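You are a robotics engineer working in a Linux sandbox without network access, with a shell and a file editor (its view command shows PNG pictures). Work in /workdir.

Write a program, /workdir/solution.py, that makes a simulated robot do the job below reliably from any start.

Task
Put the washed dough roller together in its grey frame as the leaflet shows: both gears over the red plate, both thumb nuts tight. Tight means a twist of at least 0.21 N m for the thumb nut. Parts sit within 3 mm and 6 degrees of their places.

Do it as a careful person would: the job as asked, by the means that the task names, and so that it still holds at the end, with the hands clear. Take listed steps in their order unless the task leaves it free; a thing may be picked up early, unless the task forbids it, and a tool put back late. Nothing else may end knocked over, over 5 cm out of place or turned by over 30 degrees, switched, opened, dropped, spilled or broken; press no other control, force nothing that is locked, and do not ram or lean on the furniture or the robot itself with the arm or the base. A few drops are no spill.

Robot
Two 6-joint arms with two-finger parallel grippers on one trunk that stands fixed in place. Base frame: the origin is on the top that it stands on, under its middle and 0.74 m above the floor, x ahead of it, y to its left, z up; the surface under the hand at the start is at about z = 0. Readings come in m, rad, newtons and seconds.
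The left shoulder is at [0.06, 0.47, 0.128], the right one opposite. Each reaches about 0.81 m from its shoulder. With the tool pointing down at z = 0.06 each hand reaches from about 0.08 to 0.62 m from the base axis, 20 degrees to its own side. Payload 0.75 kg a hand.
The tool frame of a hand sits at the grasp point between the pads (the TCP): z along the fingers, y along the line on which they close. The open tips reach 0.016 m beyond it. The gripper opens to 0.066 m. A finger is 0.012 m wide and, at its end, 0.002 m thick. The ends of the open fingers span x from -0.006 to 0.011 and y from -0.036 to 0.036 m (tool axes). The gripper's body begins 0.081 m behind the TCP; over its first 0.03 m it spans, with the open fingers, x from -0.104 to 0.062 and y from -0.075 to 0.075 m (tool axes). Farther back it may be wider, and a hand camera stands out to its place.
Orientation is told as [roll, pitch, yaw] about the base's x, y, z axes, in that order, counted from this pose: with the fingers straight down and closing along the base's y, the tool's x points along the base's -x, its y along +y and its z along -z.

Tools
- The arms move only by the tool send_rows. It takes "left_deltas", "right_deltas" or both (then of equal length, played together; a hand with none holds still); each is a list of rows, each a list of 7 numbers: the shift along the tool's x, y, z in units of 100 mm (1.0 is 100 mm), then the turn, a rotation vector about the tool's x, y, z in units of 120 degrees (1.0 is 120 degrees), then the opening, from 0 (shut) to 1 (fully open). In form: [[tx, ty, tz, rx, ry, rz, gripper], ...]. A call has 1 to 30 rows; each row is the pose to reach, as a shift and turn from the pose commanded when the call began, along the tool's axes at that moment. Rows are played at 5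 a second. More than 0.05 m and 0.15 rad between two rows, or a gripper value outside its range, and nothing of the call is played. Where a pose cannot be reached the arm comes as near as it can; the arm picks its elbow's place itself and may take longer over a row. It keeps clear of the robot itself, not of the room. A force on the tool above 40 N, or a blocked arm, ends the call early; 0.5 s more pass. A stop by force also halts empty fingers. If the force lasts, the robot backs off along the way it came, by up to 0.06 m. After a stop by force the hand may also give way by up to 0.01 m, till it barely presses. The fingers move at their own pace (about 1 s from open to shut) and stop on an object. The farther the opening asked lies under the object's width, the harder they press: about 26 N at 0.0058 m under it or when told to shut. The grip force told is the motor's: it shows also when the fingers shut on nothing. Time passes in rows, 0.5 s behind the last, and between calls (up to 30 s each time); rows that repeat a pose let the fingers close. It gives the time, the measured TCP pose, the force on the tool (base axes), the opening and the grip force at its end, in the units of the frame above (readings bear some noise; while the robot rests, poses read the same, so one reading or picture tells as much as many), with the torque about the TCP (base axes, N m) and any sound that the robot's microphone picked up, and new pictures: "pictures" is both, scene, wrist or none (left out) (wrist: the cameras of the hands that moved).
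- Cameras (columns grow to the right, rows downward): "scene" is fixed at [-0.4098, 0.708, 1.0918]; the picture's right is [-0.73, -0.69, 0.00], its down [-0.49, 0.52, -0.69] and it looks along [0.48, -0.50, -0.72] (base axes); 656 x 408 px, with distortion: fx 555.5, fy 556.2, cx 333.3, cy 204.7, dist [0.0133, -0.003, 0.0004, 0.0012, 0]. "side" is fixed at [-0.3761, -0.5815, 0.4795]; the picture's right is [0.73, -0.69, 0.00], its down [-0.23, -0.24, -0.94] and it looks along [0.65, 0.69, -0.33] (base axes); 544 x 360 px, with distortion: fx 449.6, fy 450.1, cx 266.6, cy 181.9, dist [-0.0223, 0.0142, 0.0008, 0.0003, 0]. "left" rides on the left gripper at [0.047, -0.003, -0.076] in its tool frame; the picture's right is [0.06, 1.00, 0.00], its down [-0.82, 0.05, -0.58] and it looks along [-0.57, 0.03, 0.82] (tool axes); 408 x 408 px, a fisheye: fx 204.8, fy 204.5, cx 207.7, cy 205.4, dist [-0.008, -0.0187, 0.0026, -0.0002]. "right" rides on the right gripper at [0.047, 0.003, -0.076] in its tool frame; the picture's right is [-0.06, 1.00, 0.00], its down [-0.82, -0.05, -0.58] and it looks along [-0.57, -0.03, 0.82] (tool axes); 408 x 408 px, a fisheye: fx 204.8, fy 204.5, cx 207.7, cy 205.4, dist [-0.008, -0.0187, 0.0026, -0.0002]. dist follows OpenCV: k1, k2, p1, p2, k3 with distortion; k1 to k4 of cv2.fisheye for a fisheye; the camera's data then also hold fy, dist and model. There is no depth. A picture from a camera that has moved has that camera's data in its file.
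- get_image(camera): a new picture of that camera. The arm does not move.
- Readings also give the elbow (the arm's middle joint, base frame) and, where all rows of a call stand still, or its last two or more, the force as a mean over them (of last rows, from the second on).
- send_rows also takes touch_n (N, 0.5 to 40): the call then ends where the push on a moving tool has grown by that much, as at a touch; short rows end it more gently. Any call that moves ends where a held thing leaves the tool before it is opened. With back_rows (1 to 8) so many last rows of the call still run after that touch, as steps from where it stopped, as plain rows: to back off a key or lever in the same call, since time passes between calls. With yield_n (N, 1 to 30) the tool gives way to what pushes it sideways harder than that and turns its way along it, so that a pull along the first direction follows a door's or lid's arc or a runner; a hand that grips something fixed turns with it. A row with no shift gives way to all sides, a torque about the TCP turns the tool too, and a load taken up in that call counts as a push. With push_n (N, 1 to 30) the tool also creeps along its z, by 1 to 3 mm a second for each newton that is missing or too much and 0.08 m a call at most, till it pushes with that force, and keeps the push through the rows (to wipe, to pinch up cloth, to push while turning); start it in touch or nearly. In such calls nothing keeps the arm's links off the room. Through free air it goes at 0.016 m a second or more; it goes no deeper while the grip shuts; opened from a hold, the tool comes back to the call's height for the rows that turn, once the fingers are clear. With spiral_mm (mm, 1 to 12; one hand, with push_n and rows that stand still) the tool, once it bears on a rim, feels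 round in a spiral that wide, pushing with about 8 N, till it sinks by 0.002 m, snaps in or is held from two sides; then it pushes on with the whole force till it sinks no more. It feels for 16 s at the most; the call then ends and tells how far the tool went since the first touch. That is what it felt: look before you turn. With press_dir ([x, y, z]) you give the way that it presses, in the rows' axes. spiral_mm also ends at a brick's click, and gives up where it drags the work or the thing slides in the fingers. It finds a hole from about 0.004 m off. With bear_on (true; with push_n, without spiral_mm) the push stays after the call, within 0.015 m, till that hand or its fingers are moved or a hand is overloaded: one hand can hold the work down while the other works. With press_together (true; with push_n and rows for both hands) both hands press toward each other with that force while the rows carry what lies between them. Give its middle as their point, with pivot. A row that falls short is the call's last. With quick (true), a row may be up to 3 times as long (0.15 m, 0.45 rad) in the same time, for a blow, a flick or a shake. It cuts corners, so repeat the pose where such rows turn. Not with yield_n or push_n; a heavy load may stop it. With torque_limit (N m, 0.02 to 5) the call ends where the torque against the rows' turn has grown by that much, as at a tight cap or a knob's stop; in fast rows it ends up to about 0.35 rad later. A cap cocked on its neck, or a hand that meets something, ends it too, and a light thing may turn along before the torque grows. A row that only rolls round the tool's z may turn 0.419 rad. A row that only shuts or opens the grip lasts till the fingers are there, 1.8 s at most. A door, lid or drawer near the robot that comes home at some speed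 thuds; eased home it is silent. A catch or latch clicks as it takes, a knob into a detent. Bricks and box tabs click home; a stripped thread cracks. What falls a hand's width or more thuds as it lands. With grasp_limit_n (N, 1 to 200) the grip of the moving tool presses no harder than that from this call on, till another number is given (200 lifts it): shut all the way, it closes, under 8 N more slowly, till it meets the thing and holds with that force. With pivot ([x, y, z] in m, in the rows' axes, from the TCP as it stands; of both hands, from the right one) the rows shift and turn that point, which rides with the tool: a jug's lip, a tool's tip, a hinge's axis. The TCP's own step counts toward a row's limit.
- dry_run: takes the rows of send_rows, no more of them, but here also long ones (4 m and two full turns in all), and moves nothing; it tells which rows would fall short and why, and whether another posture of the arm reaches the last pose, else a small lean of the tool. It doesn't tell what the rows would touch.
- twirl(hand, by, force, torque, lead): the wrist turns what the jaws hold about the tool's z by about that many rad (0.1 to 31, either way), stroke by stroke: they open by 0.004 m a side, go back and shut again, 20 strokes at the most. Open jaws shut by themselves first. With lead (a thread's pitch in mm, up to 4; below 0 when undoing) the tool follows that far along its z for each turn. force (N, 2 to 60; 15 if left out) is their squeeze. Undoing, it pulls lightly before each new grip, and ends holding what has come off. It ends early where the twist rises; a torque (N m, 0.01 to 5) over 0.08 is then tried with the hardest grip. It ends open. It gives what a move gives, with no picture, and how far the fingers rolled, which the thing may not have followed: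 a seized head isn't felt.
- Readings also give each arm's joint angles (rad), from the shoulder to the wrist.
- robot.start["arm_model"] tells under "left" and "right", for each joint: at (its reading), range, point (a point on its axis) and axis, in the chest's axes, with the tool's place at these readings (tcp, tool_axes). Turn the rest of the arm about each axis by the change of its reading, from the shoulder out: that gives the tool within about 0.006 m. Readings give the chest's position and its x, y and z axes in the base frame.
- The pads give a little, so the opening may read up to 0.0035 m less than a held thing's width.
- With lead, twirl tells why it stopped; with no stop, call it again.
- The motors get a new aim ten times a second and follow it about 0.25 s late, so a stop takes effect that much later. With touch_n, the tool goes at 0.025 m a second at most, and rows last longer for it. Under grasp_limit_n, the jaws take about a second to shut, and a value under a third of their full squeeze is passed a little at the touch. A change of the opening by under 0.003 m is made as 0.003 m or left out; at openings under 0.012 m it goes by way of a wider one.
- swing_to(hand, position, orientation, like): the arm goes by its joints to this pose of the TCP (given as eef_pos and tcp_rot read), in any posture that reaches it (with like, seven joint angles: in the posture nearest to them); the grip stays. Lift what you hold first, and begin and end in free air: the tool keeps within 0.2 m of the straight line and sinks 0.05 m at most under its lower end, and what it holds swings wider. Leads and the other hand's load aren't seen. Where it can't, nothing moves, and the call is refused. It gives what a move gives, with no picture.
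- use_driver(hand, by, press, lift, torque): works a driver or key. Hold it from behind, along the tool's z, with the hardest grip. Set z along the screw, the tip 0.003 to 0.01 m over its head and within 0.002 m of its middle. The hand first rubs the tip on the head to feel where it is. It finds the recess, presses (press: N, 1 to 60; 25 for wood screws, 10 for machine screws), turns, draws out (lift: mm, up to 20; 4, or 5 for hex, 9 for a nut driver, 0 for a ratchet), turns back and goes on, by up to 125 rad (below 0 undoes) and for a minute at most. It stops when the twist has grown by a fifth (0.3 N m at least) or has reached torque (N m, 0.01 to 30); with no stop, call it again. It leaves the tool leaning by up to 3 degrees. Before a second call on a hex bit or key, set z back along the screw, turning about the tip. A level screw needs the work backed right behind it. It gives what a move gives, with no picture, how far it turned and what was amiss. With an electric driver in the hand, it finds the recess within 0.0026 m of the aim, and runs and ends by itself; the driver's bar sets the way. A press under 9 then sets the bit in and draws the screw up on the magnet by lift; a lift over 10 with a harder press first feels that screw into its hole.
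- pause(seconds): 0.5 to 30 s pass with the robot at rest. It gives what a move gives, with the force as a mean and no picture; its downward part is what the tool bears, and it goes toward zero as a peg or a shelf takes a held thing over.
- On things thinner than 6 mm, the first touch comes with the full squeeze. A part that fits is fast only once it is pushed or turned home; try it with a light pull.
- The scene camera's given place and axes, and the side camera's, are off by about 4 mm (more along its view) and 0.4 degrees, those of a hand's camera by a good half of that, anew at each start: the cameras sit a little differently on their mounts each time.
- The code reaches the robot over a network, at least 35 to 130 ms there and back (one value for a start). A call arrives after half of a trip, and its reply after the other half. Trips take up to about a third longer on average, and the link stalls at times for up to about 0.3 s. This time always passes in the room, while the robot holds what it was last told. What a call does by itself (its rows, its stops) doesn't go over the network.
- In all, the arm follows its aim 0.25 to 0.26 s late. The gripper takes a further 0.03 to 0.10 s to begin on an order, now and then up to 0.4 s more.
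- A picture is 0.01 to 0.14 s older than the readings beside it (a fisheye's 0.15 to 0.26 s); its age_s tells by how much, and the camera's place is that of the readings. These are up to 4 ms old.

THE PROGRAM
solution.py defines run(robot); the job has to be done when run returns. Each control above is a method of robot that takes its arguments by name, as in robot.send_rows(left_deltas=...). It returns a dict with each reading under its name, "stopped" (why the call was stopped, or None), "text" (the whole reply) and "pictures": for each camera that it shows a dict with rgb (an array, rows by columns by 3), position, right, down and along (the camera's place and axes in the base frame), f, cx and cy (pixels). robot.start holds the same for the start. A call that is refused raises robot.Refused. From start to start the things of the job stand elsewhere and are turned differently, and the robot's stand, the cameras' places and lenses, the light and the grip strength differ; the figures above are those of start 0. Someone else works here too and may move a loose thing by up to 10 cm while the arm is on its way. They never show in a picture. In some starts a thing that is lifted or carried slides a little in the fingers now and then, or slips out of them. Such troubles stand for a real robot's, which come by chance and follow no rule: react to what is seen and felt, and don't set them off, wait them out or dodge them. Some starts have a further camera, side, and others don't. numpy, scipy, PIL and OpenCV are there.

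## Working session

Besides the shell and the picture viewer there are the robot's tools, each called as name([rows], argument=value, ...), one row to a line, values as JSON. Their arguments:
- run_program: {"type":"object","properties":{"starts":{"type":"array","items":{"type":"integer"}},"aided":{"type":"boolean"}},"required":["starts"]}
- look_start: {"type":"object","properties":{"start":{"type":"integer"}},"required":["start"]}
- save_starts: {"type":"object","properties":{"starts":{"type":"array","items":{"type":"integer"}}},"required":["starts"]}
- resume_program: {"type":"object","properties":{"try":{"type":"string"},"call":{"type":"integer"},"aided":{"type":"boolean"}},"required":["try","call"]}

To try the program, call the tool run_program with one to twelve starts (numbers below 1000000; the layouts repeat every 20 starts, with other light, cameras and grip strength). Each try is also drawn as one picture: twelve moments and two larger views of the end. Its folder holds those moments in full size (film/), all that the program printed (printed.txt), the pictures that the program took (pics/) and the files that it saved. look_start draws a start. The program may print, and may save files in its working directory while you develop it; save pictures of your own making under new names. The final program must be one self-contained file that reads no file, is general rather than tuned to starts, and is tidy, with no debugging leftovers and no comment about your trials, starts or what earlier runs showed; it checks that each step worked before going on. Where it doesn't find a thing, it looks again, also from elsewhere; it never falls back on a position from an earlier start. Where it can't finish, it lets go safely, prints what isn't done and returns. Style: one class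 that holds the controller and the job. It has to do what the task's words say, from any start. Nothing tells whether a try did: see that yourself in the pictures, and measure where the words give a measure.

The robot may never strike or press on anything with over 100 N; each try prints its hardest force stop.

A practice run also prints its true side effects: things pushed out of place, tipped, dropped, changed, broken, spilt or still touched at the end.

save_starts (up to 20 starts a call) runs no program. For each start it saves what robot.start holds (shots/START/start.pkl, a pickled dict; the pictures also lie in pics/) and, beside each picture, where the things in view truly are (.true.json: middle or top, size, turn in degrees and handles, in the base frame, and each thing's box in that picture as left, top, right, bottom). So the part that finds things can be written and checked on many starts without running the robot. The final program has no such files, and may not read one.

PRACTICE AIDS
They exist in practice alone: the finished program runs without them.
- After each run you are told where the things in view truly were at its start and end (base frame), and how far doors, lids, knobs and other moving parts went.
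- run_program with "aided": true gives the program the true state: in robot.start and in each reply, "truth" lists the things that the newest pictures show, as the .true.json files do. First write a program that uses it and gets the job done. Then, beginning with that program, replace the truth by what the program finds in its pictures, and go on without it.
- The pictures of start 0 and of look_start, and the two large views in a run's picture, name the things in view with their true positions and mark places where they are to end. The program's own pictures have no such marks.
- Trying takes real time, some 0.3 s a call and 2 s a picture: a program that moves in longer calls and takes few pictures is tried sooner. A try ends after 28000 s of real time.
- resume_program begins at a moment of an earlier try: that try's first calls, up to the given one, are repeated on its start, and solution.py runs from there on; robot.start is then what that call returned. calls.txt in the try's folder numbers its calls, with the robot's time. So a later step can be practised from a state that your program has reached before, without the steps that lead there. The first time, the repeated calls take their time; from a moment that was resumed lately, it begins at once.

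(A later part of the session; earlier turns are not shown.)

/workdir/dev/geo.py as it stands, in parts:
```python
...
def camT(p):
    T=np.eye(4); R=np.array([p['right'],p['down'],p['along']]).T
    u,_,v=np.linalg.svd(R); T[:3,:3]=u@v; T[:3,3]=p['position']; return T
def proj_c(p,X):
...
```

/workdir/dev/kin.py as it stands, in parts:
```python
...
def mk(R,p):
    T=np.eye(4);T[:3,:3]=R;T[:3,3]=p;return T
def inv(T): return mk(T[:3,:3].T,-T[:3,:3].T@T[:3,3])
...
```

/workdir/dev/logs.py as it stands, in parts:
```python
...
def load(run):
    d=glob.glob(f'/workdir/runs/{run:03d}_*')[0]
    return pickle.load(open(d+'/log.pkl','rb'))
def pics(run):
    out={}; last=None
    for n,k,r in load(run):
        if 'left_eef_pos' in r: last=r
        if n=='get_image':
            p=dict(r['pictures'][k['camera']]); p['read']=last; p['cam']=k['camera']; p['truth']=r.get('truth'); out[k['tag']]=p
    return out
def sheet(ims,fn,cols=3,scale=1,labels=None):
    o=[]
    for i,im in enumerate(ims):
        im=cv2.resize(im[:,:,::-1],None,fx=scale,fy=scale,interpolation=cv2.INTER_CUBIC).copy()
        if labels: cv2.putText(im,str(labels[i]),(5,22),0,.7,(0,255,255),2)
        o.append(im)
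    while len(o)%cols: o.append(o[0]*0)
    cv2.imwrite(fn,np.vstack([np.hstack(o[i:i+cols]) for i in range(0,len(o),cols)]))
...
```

View /workdir/v/a.png

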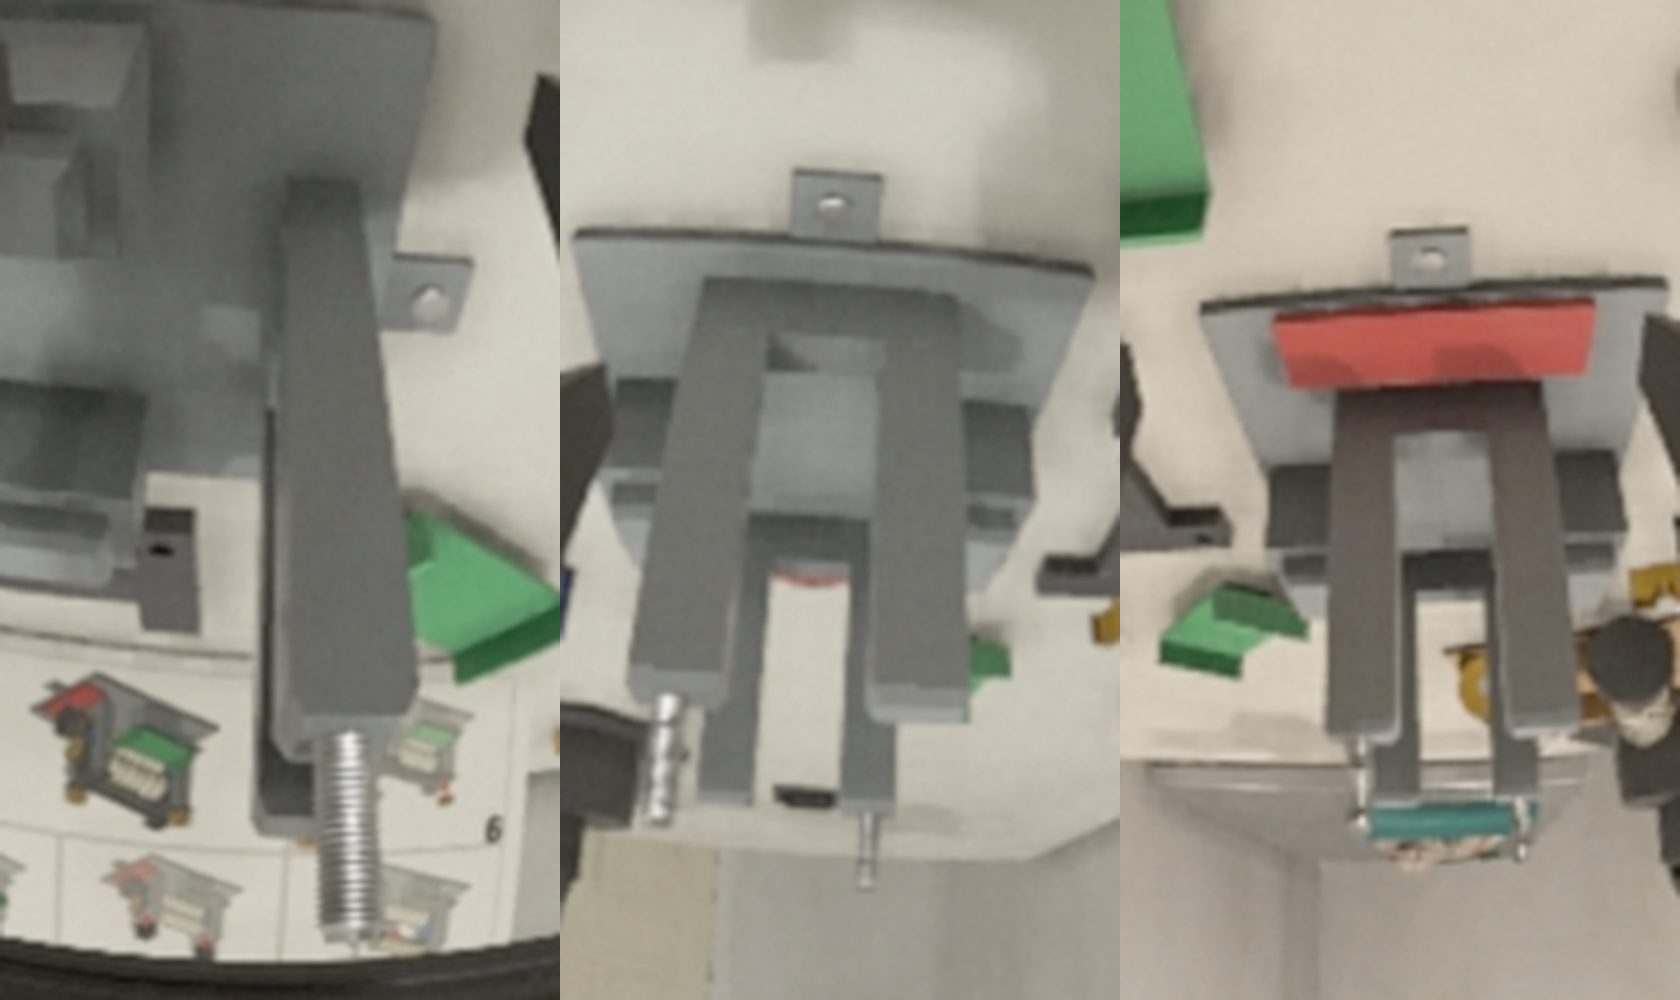

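View /workdir/v/b.png

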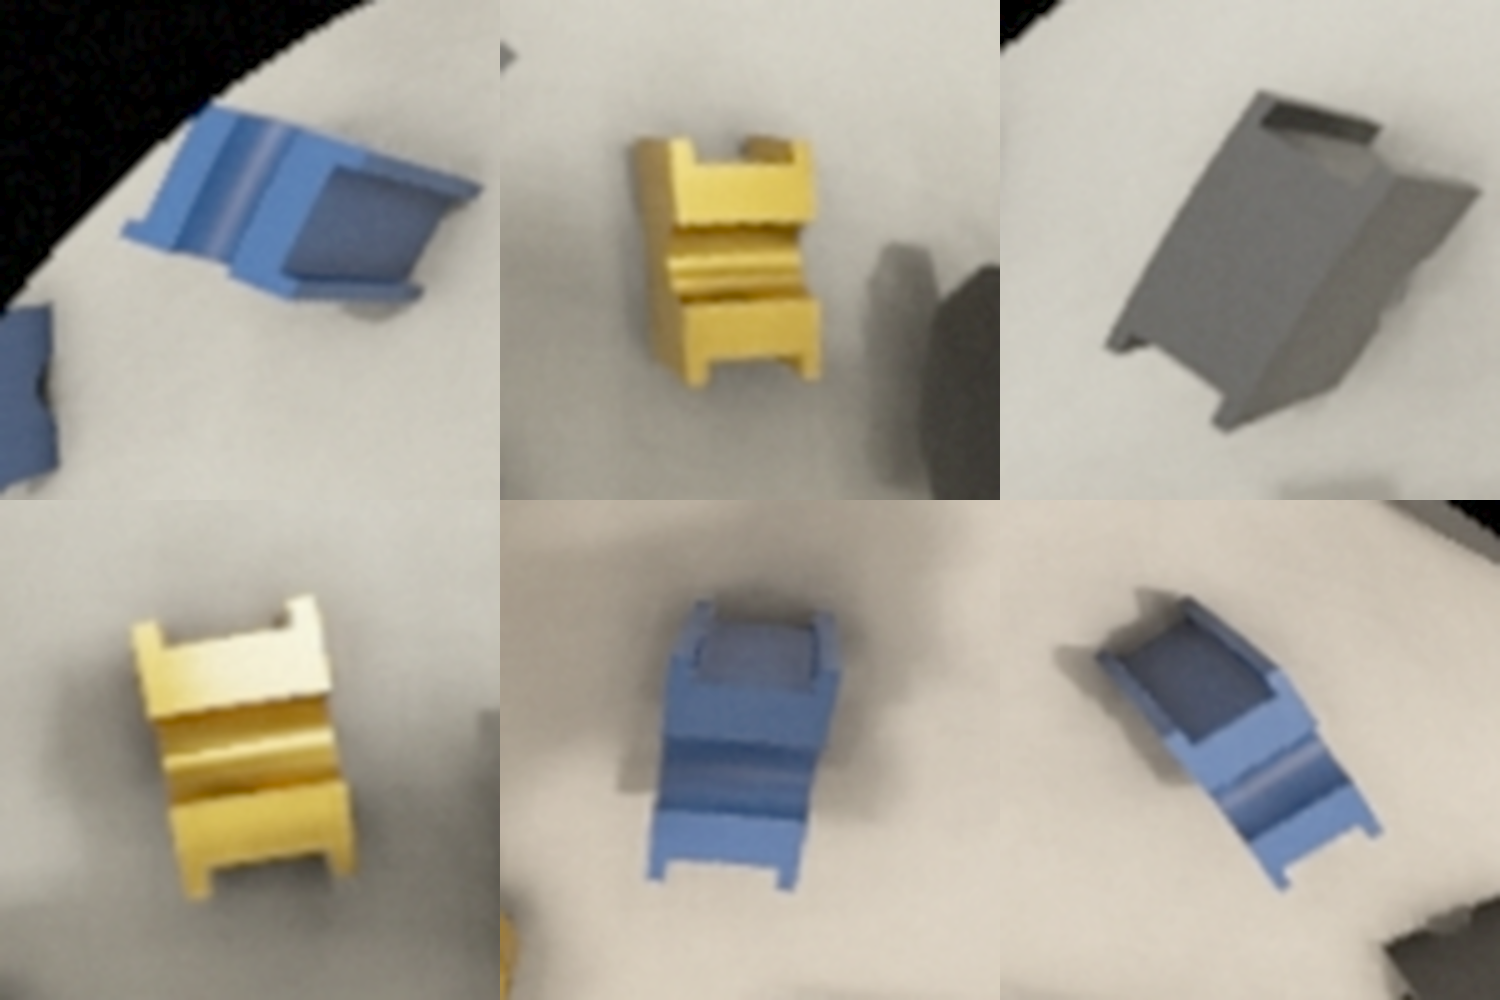

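```bash
cd /workdir; cat > dev/shape.py <<'E'
import numpy as np, cv2
from scipy.spatial import ConvexHull
from scipy.spatial.transform import Rotation as Rot
from geo import *
from kin import mk,inv
def box(x0,x1,y0,y1,z0,z1): return np.array([(x,y,z) for x in(x0,x1) for y in(y0,y1) for z in(z0,z1)],float)
def rect(x0,x1,y0,y1,z): return np.array([(x,y,z) for x in(x0,x1) for y in(y0,y1)],float)
def ring(r,z,cx=0,cy=0,n=24,ph=0.):
    a=(np.arange(n)+ph)*2*np.pi/n; return np.c_[cx+r*np.cos(a),cy+r*np.sin(a),np.full(n,z)]
def cyl(r,z0,z1,cx=0,cy=0,n=24,r1=None): return np.vstack([ring(r,z0,cx,cy,n),ring(r if r1 is None else r1,z1,cx,cy,n)])
class Shape:
    """pieces in mm; kept in m"""
    def __init__(s,pieces,step=1.5,lines=()):
        s.V=[np.asarray(v,float)*1e-3 for v in pieces]; s.pl=[]; rec=[]; off=0
        for k,v in enumerate(s.V):
            h=ConvexHull(v); eq=h.equations; key=np.round(eq*[1e3,1e3,1e3,1e5]).astype(int)
            _,first,fid=np.unique(key,axis=0,return_index=True,return_inverse=True); s.pl.append(eq[first])
            for a in range(len(eq)):
                for j,b in enumerate(h.neighbors[a]):
                    if a<b and eq[a,:3]@eq[b,:3]<0.9995:
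                        i0,i1=np.delete(h.simplices[a],j); rec.append((off+i0,off+i1,eq[a,:3],eq[b,:3],k))
            off+=len(v)
        for L in lines:
            L=np.asarray(L,float)*1e-3; s.V.append(L)
            for i in range(len(L)-1): rec.append((off+i,off+i+1,np.array([0,0,1.]),np.array([0,0,-1.]),-1))
            off+=len(L)
        s.planes=np.vstack(s.pl); s.first=np.cumsum([0]+[len(p) for p in s.pl])[:-1]
        A=np.vstack(s.V); I0=[];I1=[];T=[];N1=[];N2=[];E=[];K=[]
        for e,(i0,i1,n1,n2,k) in enumerate(rec):
            n=max(1,int(round(np.linalg.norm(A[i1]-A[i0])*1e3/step)))
            I0+=[i0]*n;I1+=[i1]*n;T+=list((np.arange(n)+.5)/n);N1+=[n1]*n;N2+=[n2]*n;E+=[e]*n;K+=[k]*n
        s.i0,s.i1,s.t,s.n1,s.n2,s.e,s.k=map(np.array,(I0,I1,T,N1,N2,E,K))
        P,D=s.points(A)
        u=s.n1-D*(s.n1*D).sum(1)[:,None]; u/=np.linalg.norm(u,axis=1)[:,None]+1e-12; w=np.cross(D,u); a=(np.arange(36)+.37)*np.pi/18
        occ=np.array([s.inside(P+5e-5*(np.cos(x)*u+np.sin(x)*w)) for x in a]).sum(0)*10
        s.smooth=(s.n1*s.n2).sum(1)>0.93
        keep=np.where(s.smooth,occ<=190,(np.abs(occ-180)>15)&(occ<345))|(s.k<0)
        _,ui=np.unique(np.round(P[keep]*2e4).astype(int),axis=0,return_index=True); idx=np.sort(np.flatnonzero(keep)[ui])
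        for n in('i0','i1','t','n1','n2','e','k','smooth'): setattr(s,n,getattr(s,n)[idx])
        s.P,s.D=P[idx],D[idx]
    def points(s,A):
        d=A[s.i1]-A[s.i0]; return A[s.i0]+d*s.t[:,None],d/np.linalg.norm(d,axis=1)[:,None]
    def inside(s,X,grow=0):
        return (np.maximum.reduceat(X@s.planes[:,:3].T+s.planes[:,3],s.first,axis=1)<grow).any(1)
    def blocks(s,o,X,grow=-6e-5):
        a=(s.planes[:,:3]@o+s.planes[:,3]-grow).astype(np.float32); b=((X-o)@s.planes[:,:3].T).astype(np.float32)
        b[np.abs(b)<1e-9]=1e-9; t=-a/b
        lo=np.maximum.reduceat(np.where(b<0,t,0),s.first,axis=1); hi=np.minimum.reduceat(np.where(b>0,t,1),s.first,axis=1)
        return (np.maximum(lo,0)<np.minimum(hi,1)).any(1)
    def visible(s,o):
        v=o-s.P; f1=(v*s.n1).sum(1)>0; f2=(v*s.n2).sum(1)>0
        idx=np.flatnonzero(np.where(s.smooth,f1!=f2,f1|f2))
        return idx[~s.blocks(o,s.P[idx])]
def xf(T,X): return X@T[:3,:3].T+T[:3,3]
def expo(d): return mk(Rot.from_rotvec(d[3:]).as_matrix(),d[:3])
class View:
    def __init__(s,p,mask=None):
        s.p=p; im=p['rgb'].astype(np.float32); s.h,s.w=im.shape[:2]
        g=np.log(im+25); g=cv2.GaussianBlur(g,(0,0),0.6)
        s.gx=cv2.Scharr(g,-1,1,0)/32; s.gy=cv2.Scharr(g,-1,0,1)/32
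        m=np.zeros((s.h,s.w),np.uint8); m[3:-3,3:-3]=1
        if p['model']=='fisheye':
            yy,xx=np.mgrid[:s.h,:s.w]; m[np.hypot(xx-p['cx'],yy-p['cy'])>212]=0
        if mask is not None: m[mask>0]=0
        s.ok=m>0
    def proj(s,X): return proj_c(s.p,X)
    def valid(s,uv):
        x=np.clip(np.round(uv[:,0]).astype(int),0,s.w-1);y=np.clip(np.round(uv[:,1]).astype(int),0,s.h-1); return s.ok[y,x]
    def profile(s,uv,n,R,step=.5):
        d=np.arange(-R,R+1e-6,step,dtype=np.float32); acc=0; uv=uv.astype(np.float32); n=n.astype(np.float32)
        for a in(-1.2,0,1.2):
            mx=uv[:,:1]+n[:,:1]*d-a*n[:,1:]; my=uv[:,1:]+n[:,1:]*d+a*n[:,:1]
            acc=acc+np.stack([cv2.remap(g,mx,my,cv2.INTER_CUBIC,borderMode=cv2.BORDER_REPLICATE) for g in(s.gx,s.gy)])
        acc/=3; gn=acc[0]*n[:,0,None,None]+acc[1]*n[:,1,None,None]; gt=acc[0]*n[:,1,None,None]-acc[1]*n[:,0,None,None]
        return d,np.maximum(np.sqrt((gn**2).mean(2))-0.7*np.sqrt((gt**2).mean(2)),0)
def samples(view,shape,T,occl=(),minpx=1.5):
    o=inv(T)[:3,3]; idx=shape.visible(o); X=xf(T,shape.P[idx])
    keep=view.valid(view.proj(X))&(X[:,2]>0.005)
    for sh,To,grow in occl:
        Ti=inv(To); keep&=~sh.blocks(Ti[:3,3],xf(Ti,X),grow)
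    idx=idx[keep]; X=X[keep]
    uv=view.proj(X); t=view.proj(X+1e-4*shape.D[idx]@T[:3,:3].T)-uv
    ok=np.linalg.norm(t,axis=1)*np.linalg.norm(X,axis=1)/view.p['f']>0.2e-4
    idx=idx[ok];uv=uv[ok]
    if minpx:
        key=np.c_[np.floor(uv/minpx).astype(int),shape.e[idx]]
        idx=idx[np.sort(np.unique(key,axis=0,return_index=True)[1])]
    return idx
def normals(view,X,D):
    uv=view.proj(X); t=view.proj(X+1e-4*D)-uv; t/=np.linalg.norm(t,axis=1)[:,None]+1e-12
    return uv,np.c_[-t[:,1],t[:,0]]
def measure(view,uv,n,sig,g0=0.012):
    R=min(12,np.ceil(2.5*np.max(sig)+1)); d,g=view.profile(uv,n,R)
    c=g[:,1:-1]; pk=(c>g[:,:-2])&(c>=g[:,2:])
    den=g[:,:-2]-2*c+g[:,2:]; pos=d[1:-1]+0.25*(g[:,:-2]-g[:,2:])/np.minimum(den,-1e-9)
    st=c**2/(c**2+g0**2)*(1+0.25*np.log1p(c/g0))
    sig=np.broadcast_to(sig,(len(uv),))[:,None]
    w=np.where(pk,st*np.exp(-.5*(np.where(pk,pos,0)/sig)**2),0); b=w.argmax(1); r=np.arange(len(uv))
    wb=w[r,b]; return np.where(wb>0,pos[r,b],0),wb/(w.sum(1)+0.25)
def jac(view,X,n,uv):
    G=np.stack([((view.proj(X+1e-5*e)-uv)*n).sum(1)/1e-5 for e in np.eye(3)],1)
    return G
def fit(view,shape,T,sigs=(5,4,3,2.2,1.6,1.2,1,.8,.8),occl=(),prior=(0.02,0.2),cen=None):
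    T0=T.copy()
    for it,sig in enumerate(sigs):
        if it%2==0: idx=samples(view,shape,T,occl)
        if len(idx)<10: return T,0
        X=xf(T,shape.P[idx]); uv,n=normals(view,X,shape.D[idx]@T[:3,:3].T)
        r,w=measure(view,uv,n,sig); G=jac(view,X,n,uv); c=X.mean(0) if cen is None else cen
        J=np.c_[G,np.cross(X-c,G)]; H=(J.T*w)@J/sig**2+np.diag([prior[0]**-2]*3+[prior[1]**-2]*3)*10
        d=np.linalg.solve(H,(J.T*w)@r/sig**2)
        T=mk(np.eye(3),c)@expo(d)@mk(np.eye(3),-c)@T
    return T,w.mean()
def coarse(view,shape,Ts,occl=(),nmax=300,blur=2.0,idx=None):
    T=Ts[len(Ts)//2]
    if idx is None: idx=samples(view,shape,T,occl,3)
    idx=idx[::max(1,len(idx)//nmax)]
    if not hasattr(view,'ori') or view.blur!=blur:
        ch=[]
        for a in np.arange(8)*np.pi/8:
            gn=np.sqrt(((view.gx*np.cos(a)+view.gy*np.sin(a))**2).mean(2)); gt=np.sqrt(((view.gy*np.cos(a)-view.gx*np.sin(a))**2).mean(2))
            g=np.maximum(gn-1.2*gt,0); g=g/(g+0.04)*view.ok
            ch.append(cv2.GaussianBlur(cv2.dilate(g.astype(np.float32),np.ones((3,3))),(0,0),blur))
        view.ori=np.stack(ch,2); view.ori-=0.6*view.ori.mean(2,keepdims=True); view.blur=blur
    P=shape.P[idx];D=shape.D[idx]; out=[]
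    for k in range(0,len(Ts),500):
        B=Ts[k:k+500]; X=(np.einsum('hij,nj->hni',B[:,:3,:3],P)+B[:,None,:3,3]).reshape(-1,3); DD=np.einsum('hij,nj->hni',B[:,:3,:3],D).reshape(-1,3)
        uv,n=normals(view,X,DD); a=np.round(np.arctan2(n[:,1],n[:,0])*8/np.pi).astype(int)%8
        x=np.clip(np.round(uv[:,0]).astype(int),0,view.w-1);y=np.clip(np.round(uv[:,1]).astype(int),0,view.h-1)
        out.append(view.ori[y,x,a].reshape(len(B),-1).mean(1))
    return np.concatenate(out)
def draw(view,items,s=3,roi=None,gamma=.75,occl=()):
    im=view.p['rgb']; x0,y0,x1,y1=roi or (0,0,view.w,view.h)
    c=cv2.resize(im[y0:y1,x0:x1],None,fx=s,fy=s,interpolation=cv2.INTER_CUBIC); c=(255*(c/255.)**gamma).astype(np.uint8)
    for shape,T,col in items:
        idx=samples(view,shape,T,occl,0)
        if not len(idx): continue
        for u in (view.proj(xf(T,shape.P[idx]))-[x0,y0]+.5)*s-.5:
            cv2.circle(c,(int(u[0]*8),int(u[1]*8)),6,col,-1,cv2.LINE_AA,3)
    return c
def fingermask(p):
    g=cv2.GaussianBlur(p['rgb'].max(2),(0,0),1); m=np.zeros(g.shape,np.uint8)
    L=np.array([(146,160),(152,185),(118,335),(100,345),(96,365),(0,365),(0,195),(55,200)]); Rr=np.array([(268,155),(264,185),(300,335),(318,345),(322,365),(408,365),(408,185),(350,195)])
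    cv2.fillPoly(m,[L,Rr],1); m[360:]=1
    return m
E
cat > dev/models.py <<'E'
from shape import *
FR=dict(bx0=-82,bx1=114,by=73,bz=4,px=64,pt=8,py0=15,py1=37,pz=127,cz=4,cx=2,cy=2,sill=24,sy=27,sr=4,sz=155,
        dx=25,dy0=40,dy1=70,dz=36,kx=18,ky0=46,ky1=64,kz=46,rx0=76,rx1=110,ry=46,rz=7,tw=11,tl=22,tz=2.5)
def frame(p):
    g=type('G',(),p); o=[box(g.bx0,g.bx1,-g.by,g.by,0,g.bz),box(g.rx0,g.rx1,-g.ry,g.ry,g.bz,g.rz),box(g.bx1,g.bx1+g.tl,-g.tw,g.tw,0,g.tz),box(g.bx0-g.tl,g.bx0,-g.tw,g.tw,0,g.tz)]
    for sx in(1,-1):
        x0,x1=g.px-g.pt,g.px+g.pt
        for sy in(1,-1):
            o.append(np.vstack([rect(x0,x1,g.py0,g.py1,g.bz),rect(x0,x1,g.py0,g.py1,g.pz-g.cz),rect(x0+g.cx,x1-g.cx,g.py0+g.cy,g.py1,g.pz)])*[sx,sy,1])
        o.append(box(x0,x1,-g.py0,g.py0,g.bz,g.sill)*[sx,1,1])
        o.append(cyl(g.sr,g.pz,g.sz,g.px*sx,g.sy*sx))
        o.append(box(-g.dx,g.dx,g.dy0,g.dy1,g.bz,g.dz)*[1,sx,1]); o.append(box(-g.kx,g.kx,g.ky0,g.ky1,g.dz,g.kz)*[1,sx,1])
    return o
def planar(x,y,yaw,z=0): return mk(Rot.from_euler('z',yaw,degrees=True).as_matrix(),[x,y,z])
E
cat > dev/t1.py <<'E'
from models import *; from logs import *; import time
P=pics(3); t=time.time(); S=Shape(frame(FR)); print(time.time()-t,len(S.P))
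F=planar(.277,.018,-90); ims=[];res={}
K=[k for k in P if k in 'R0 R1 R3 R4 R5 R6 R7 R8 R9 R10 R11 R12 L0 L1 L2 L3 L4 L5 L9 L11'.split()]
for k in K:
    p=P[k]; v=View(p,fingermask(p)); T=inv(camT(p))@F
    t=time.time()
    g=np.radians(np.arange(-7,7.1,.7)); Ts=np.array([expo(np.array([0,0,0,a,b,c]))@T for a in g for b in g for c in np.radians(np.arange(-4,4.1,2))])
    sc=coarse(v,S,Ts); best=None
    for i in np.argsort(-sc)[:4]:
        T1,q=fit(v,S,Ts[i])
        if best is None or q>best[0]: best=(q,T1)
    q,T1=best; C=F@inv(T1); C0=camT(p)
    print(k,round(q,2),((C[:3,3]-C0[:3,3])*1e3).round(1),np.degrees(Rot.from_matrix(C[:3,:3]@C0[:3,:3].T).as_rotvec()).round(2),round(time.time()-t,2))
    res[k]=T1; ims.append(draw(v,[(S,T1,(255,0,255))],2,(60,0,370,340)))
pickle.dump(res,open('/workdir/dev/fr3.pkl','wb'))
sheet(ims[:6],'/workdir/v/a.png',3,1,K[:6]);sheet(ims[12:18],'/workdir/v/b.png',3,1,K[12:18])
E
cd dev; python3 t1.py
```

```text
0.2188704013824463 5316
R0 0.63 [ 1.   3.6 -2.1] [ 0.34 -2.86 -2.94] 0.88
R1 0.62 [ 3.5  4.4 -6.3] [-0.1  -2.27 -2.51] 0.82
R3 0.59 [ 6.3  5.2 -0.6] [ 0.86 -1.38 -1.66] 0.83
R4 0.68 [5.1 9.  5.7] [ 1.62  0.26 -1.7 ] 0.76
R5 0.67 [1.  9.8 5.4] [ 0.27 -0.34 -2.66] 0.72
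R6 0.68 [3.5 0.5 6. ] [-1.72 -0.04 -1.67] 0.82
R7 0.7 [ 1.3 -7.9 -0.1] [-1.52  1.12 -0.75] 0.75
R8 0.65 [3.2 4.9 2.3] [-0.57 -1.36 -2.27] 0.86
R9 0.66 [ 1.3  5.4 -0.6] [-0.3  -1.7  -2.51] 0.98
R10 0.57 [ 1.4  3.1 -1.3] [ 0.22 -1.65 -2.29] 0.84
R11 0.65 [3.2 3.2 5.4] [-1.85 -1.67 -1.94] 0.81
R12 0.62 [ 3.9  4.4 -6.7] [-0.53 -1.41 -4.19] 0.88
L0 0.59 [ 4.1 -6.1 -4.2] [-0.81 -0.02  0.92] 0.82
L1 0.64 [ 1.7 -7.7 -1.1] [-0.69  1.45  2.01] 1.08
L2 0.65 [ 5.7 -2.7  0.5] [-0.7   0.43  1.99] 0.83
L3 0.61 [ 4.3 -6.7 -4.4] [-0.66  0.65  1.08] 0.83
L4 0.6 [ 4.8 -4.9 -7.4] [-0.96  0.78  0.96] 0.96
L5 0.65 [ 5.3 -6.7 -2.3] [-0.79 -0.32  0.74] 0.78
L9 0.58 [ 1.4 -7.2 -3.5] [-0.34  0.71  2.21] 0.86
L11 0.58 [ 4.7 -4.2 -4.6] [-1.21  0.76  1.26] 0.8
```

View /workdir/v/a.png

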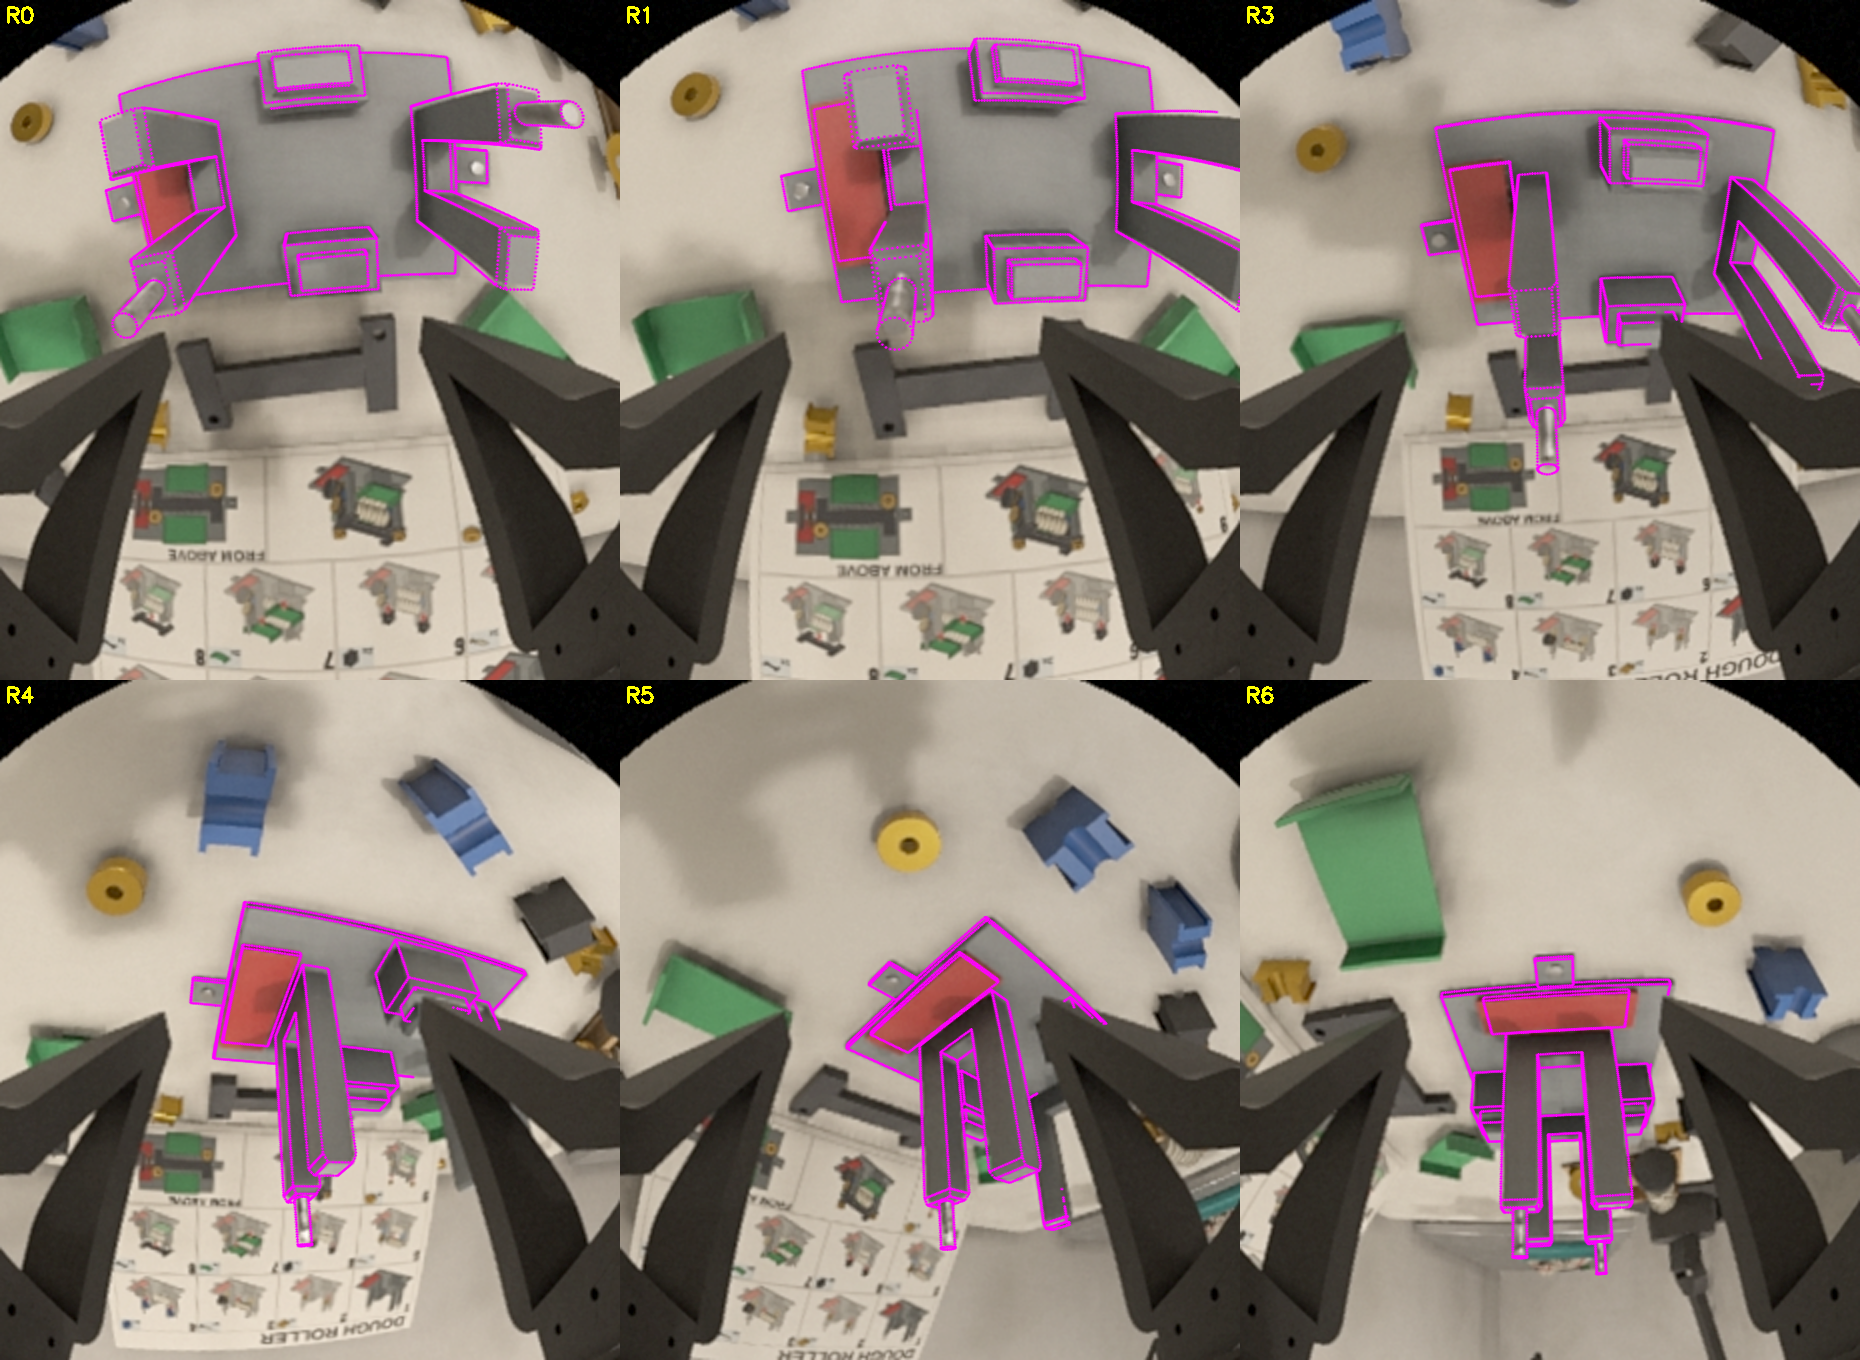

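```bash
cd /workdir/dev; cat > ba.py <<'E'
from models import *
def ba(fn,par,free,obs,sigs=(2.5,2,1.5,1.2,1,.8,.7,.7,.6,.6),step=1.5,verbose=True,lines=None,pprior=(0.02,.2)):
    """obs: list of [view,T,occl]"""
    par=dict(par)
    for sig in sigs:
        mkA=lambda p:np.vstack([np.asarray(v,float) for v in fn(p)]+([np.asarray(v,float) for v in lines(p)] if lines else []))*1e-3
        S=Shape(fn(par),step,lines(par) if lines else ()); dP=[(S.points(mkA(dict(par,**{k:par[k]+.01})))[0]-S.P)/.01 for k in free]
        m=len(free); H=np.eye(m+6*len(obs))*0; b=np.zeros(len(H)); cs=[]; q=[]
        H[:m,:m]+=np.eye(m)*1.0
        for i,o in enumerate(obs):
            v,T,occl=o; idx=samples(v,S,T,occl); X=xf(T,S.P[idx]); uv,n=normals(v,X,S.D[idx]@T[:3,:3].T)
            r,w=measure(v,uv,n,sig); G=jac(v,X,n,uv); c=X.mean(0); cs.append(c); q.append(w.mean())
            J=np.c_[np.array([((d[idx]@T[:3,:3].T)*G).sum(1) for d in dP]).T.reshape(len(idx),m),G,np.cross(X-c,G)]
            ix=np.r_[np.arange(m),m+6*i+np.arange(6)]
            H[np.ix_(ix,ix)]+=(J.T*w)@J/sig**2+np.diag([0]*m+[pprior[0]**-2]*3+[pprior[1]**-2]*3)*10; b[ix]+=(J.T*w)@r/sig**2
        d=np.linalg.solve(H,b); sd=np.sqrt(np.diag(np.linalg.inv(H)))
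        for j,k in enumerate(free): par[k]+=d[j]
        for i,o in enumerate(obs): o[1]=mk(np.eye(3),cs[i])@expo(d[m+6*i:m+6*i+6])@mk(np.eye(3),-cs[i])@o[1]
    if verbose: print(round(np.mean(q),3),' '.join(f'{k}={par[k]:.2f}({sd[j]:.2f})' for j,k in enumerate(free)))
    return par
E
cat > t2.py <<'E'
from ba import *; from logs import *
P=pics(3); res=pickle.load(open('fr3.pkl','rb')); K=list(res)
obs=[[View(P[k],fingermask(P[k])),res[k],()] for k in K]
p=dict(FR,ry=50)
free=[k for k in p if k not in('px','bz')]
for i in range(3): p=ba(frame,p,free,obs)
pickle.dump({k:o[1] for k,o in zip(K,obs)},open('fr3.pkl','wb'))
S=Shape(frame(p)); o=dict(zip(K,obs))
ims=[]
for k,roi in(('L0',(90,20,260,190)),('R1',(140,10,310,180)),('L11',(80,150,250,320))):
    ims+=[draw(o[k][0],[],5,roi,.6),draw(o[k][0],[(S,o[k][1],(255,0,255))],5,roi,.6)]
sheet(ims[:4],'/workdir/v/a.png',2)
E
python3 t2.py
```

```text
0.704 bx0=-83.81(0.04) bx1=113.08(0.04) by=73.82(0.03) pt=7.74(0.01) py0=15.40(0.01) py1=35.15(0.02) pz=122.75(0.06) cz=3.99(0.04) cx=1.81(0.02) cy=1.76(0.04) sill=25.59(0.06) sy=26.42(0.02) sr=3.35(0.02) sz=150.19(0.07) dx=25.29(0.02) dy0=36.65(0.03) dy1=67.49(0.03) dz=41.52(0.05) kx=19.73(0.03) ky0=43.26(0.04) ky1=61.69(0.04) kz=49.89(0.07) rx0=77.74(0.05) rx1=110.48(0.05) ry=48.98(0.04) rz=9.14(0.05) tw=12.17(0.04) tl=21.85(0.05) tz=-1.54(0.11)
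0.712 bx0=-83.76(0.04) bx1=113.19(0.04) by=73.90(0.03) pt=7.74(0.01) py0=15.41(0.01) py1=35.15(0.02) pz=123.03(0.06) cz=4.00(0.04) cx=1.80(0.02) cy=1.77(0.04) sill=25.85(0.06) sy=26.40(0.02) sr=3.39(0.02) sz=150.34(0.07) dx=25.29(0.02) dy0=36.67(0.03) dy1=67.49(0.03) dz=41.82(0.05) kx=19.69(0.03) ky0=41.89(0.03) ky1=61.59(0.04) kz=50.46(0.06) rx0=77.93(0.05) rx1=110.57(0.05) ry=48.85(0.04) rz=9.92(0.05) tw=12.23(0.04) tl=21.94(0.05) tz=-1.33(0.11)
0.712 bx0=-83.77(0.04) bx1=113.19(0.04) by=73.90(0.03) pt=7.74(0.01) py0=15.41(0.01) py1=35.15(0.02) pz=123.04(0.06) cz=4.00(0.04) cx=1.80(0.02) cy=1.77(0.04) sill=25.86(0.06) sy=26.41(0.02) sr=3.41(0.02) sz=150.26(0.07) dx=25.29(0.02) dy0=36.67(0.03) dy1=67.49(0.03) dz=41.84(0.05) kx=19.68(0.03) ky0=41.78(0.03) ky1=61.60(0.04) kz=50.40(0.06) rx0=77.93(0.05) rx1=110.57(0.05) ry=48.85(0.04) rz=9.92(0.05) tw=12.23(0.04) tl=21.92(0.05) tz=-1.35(0.11)
```

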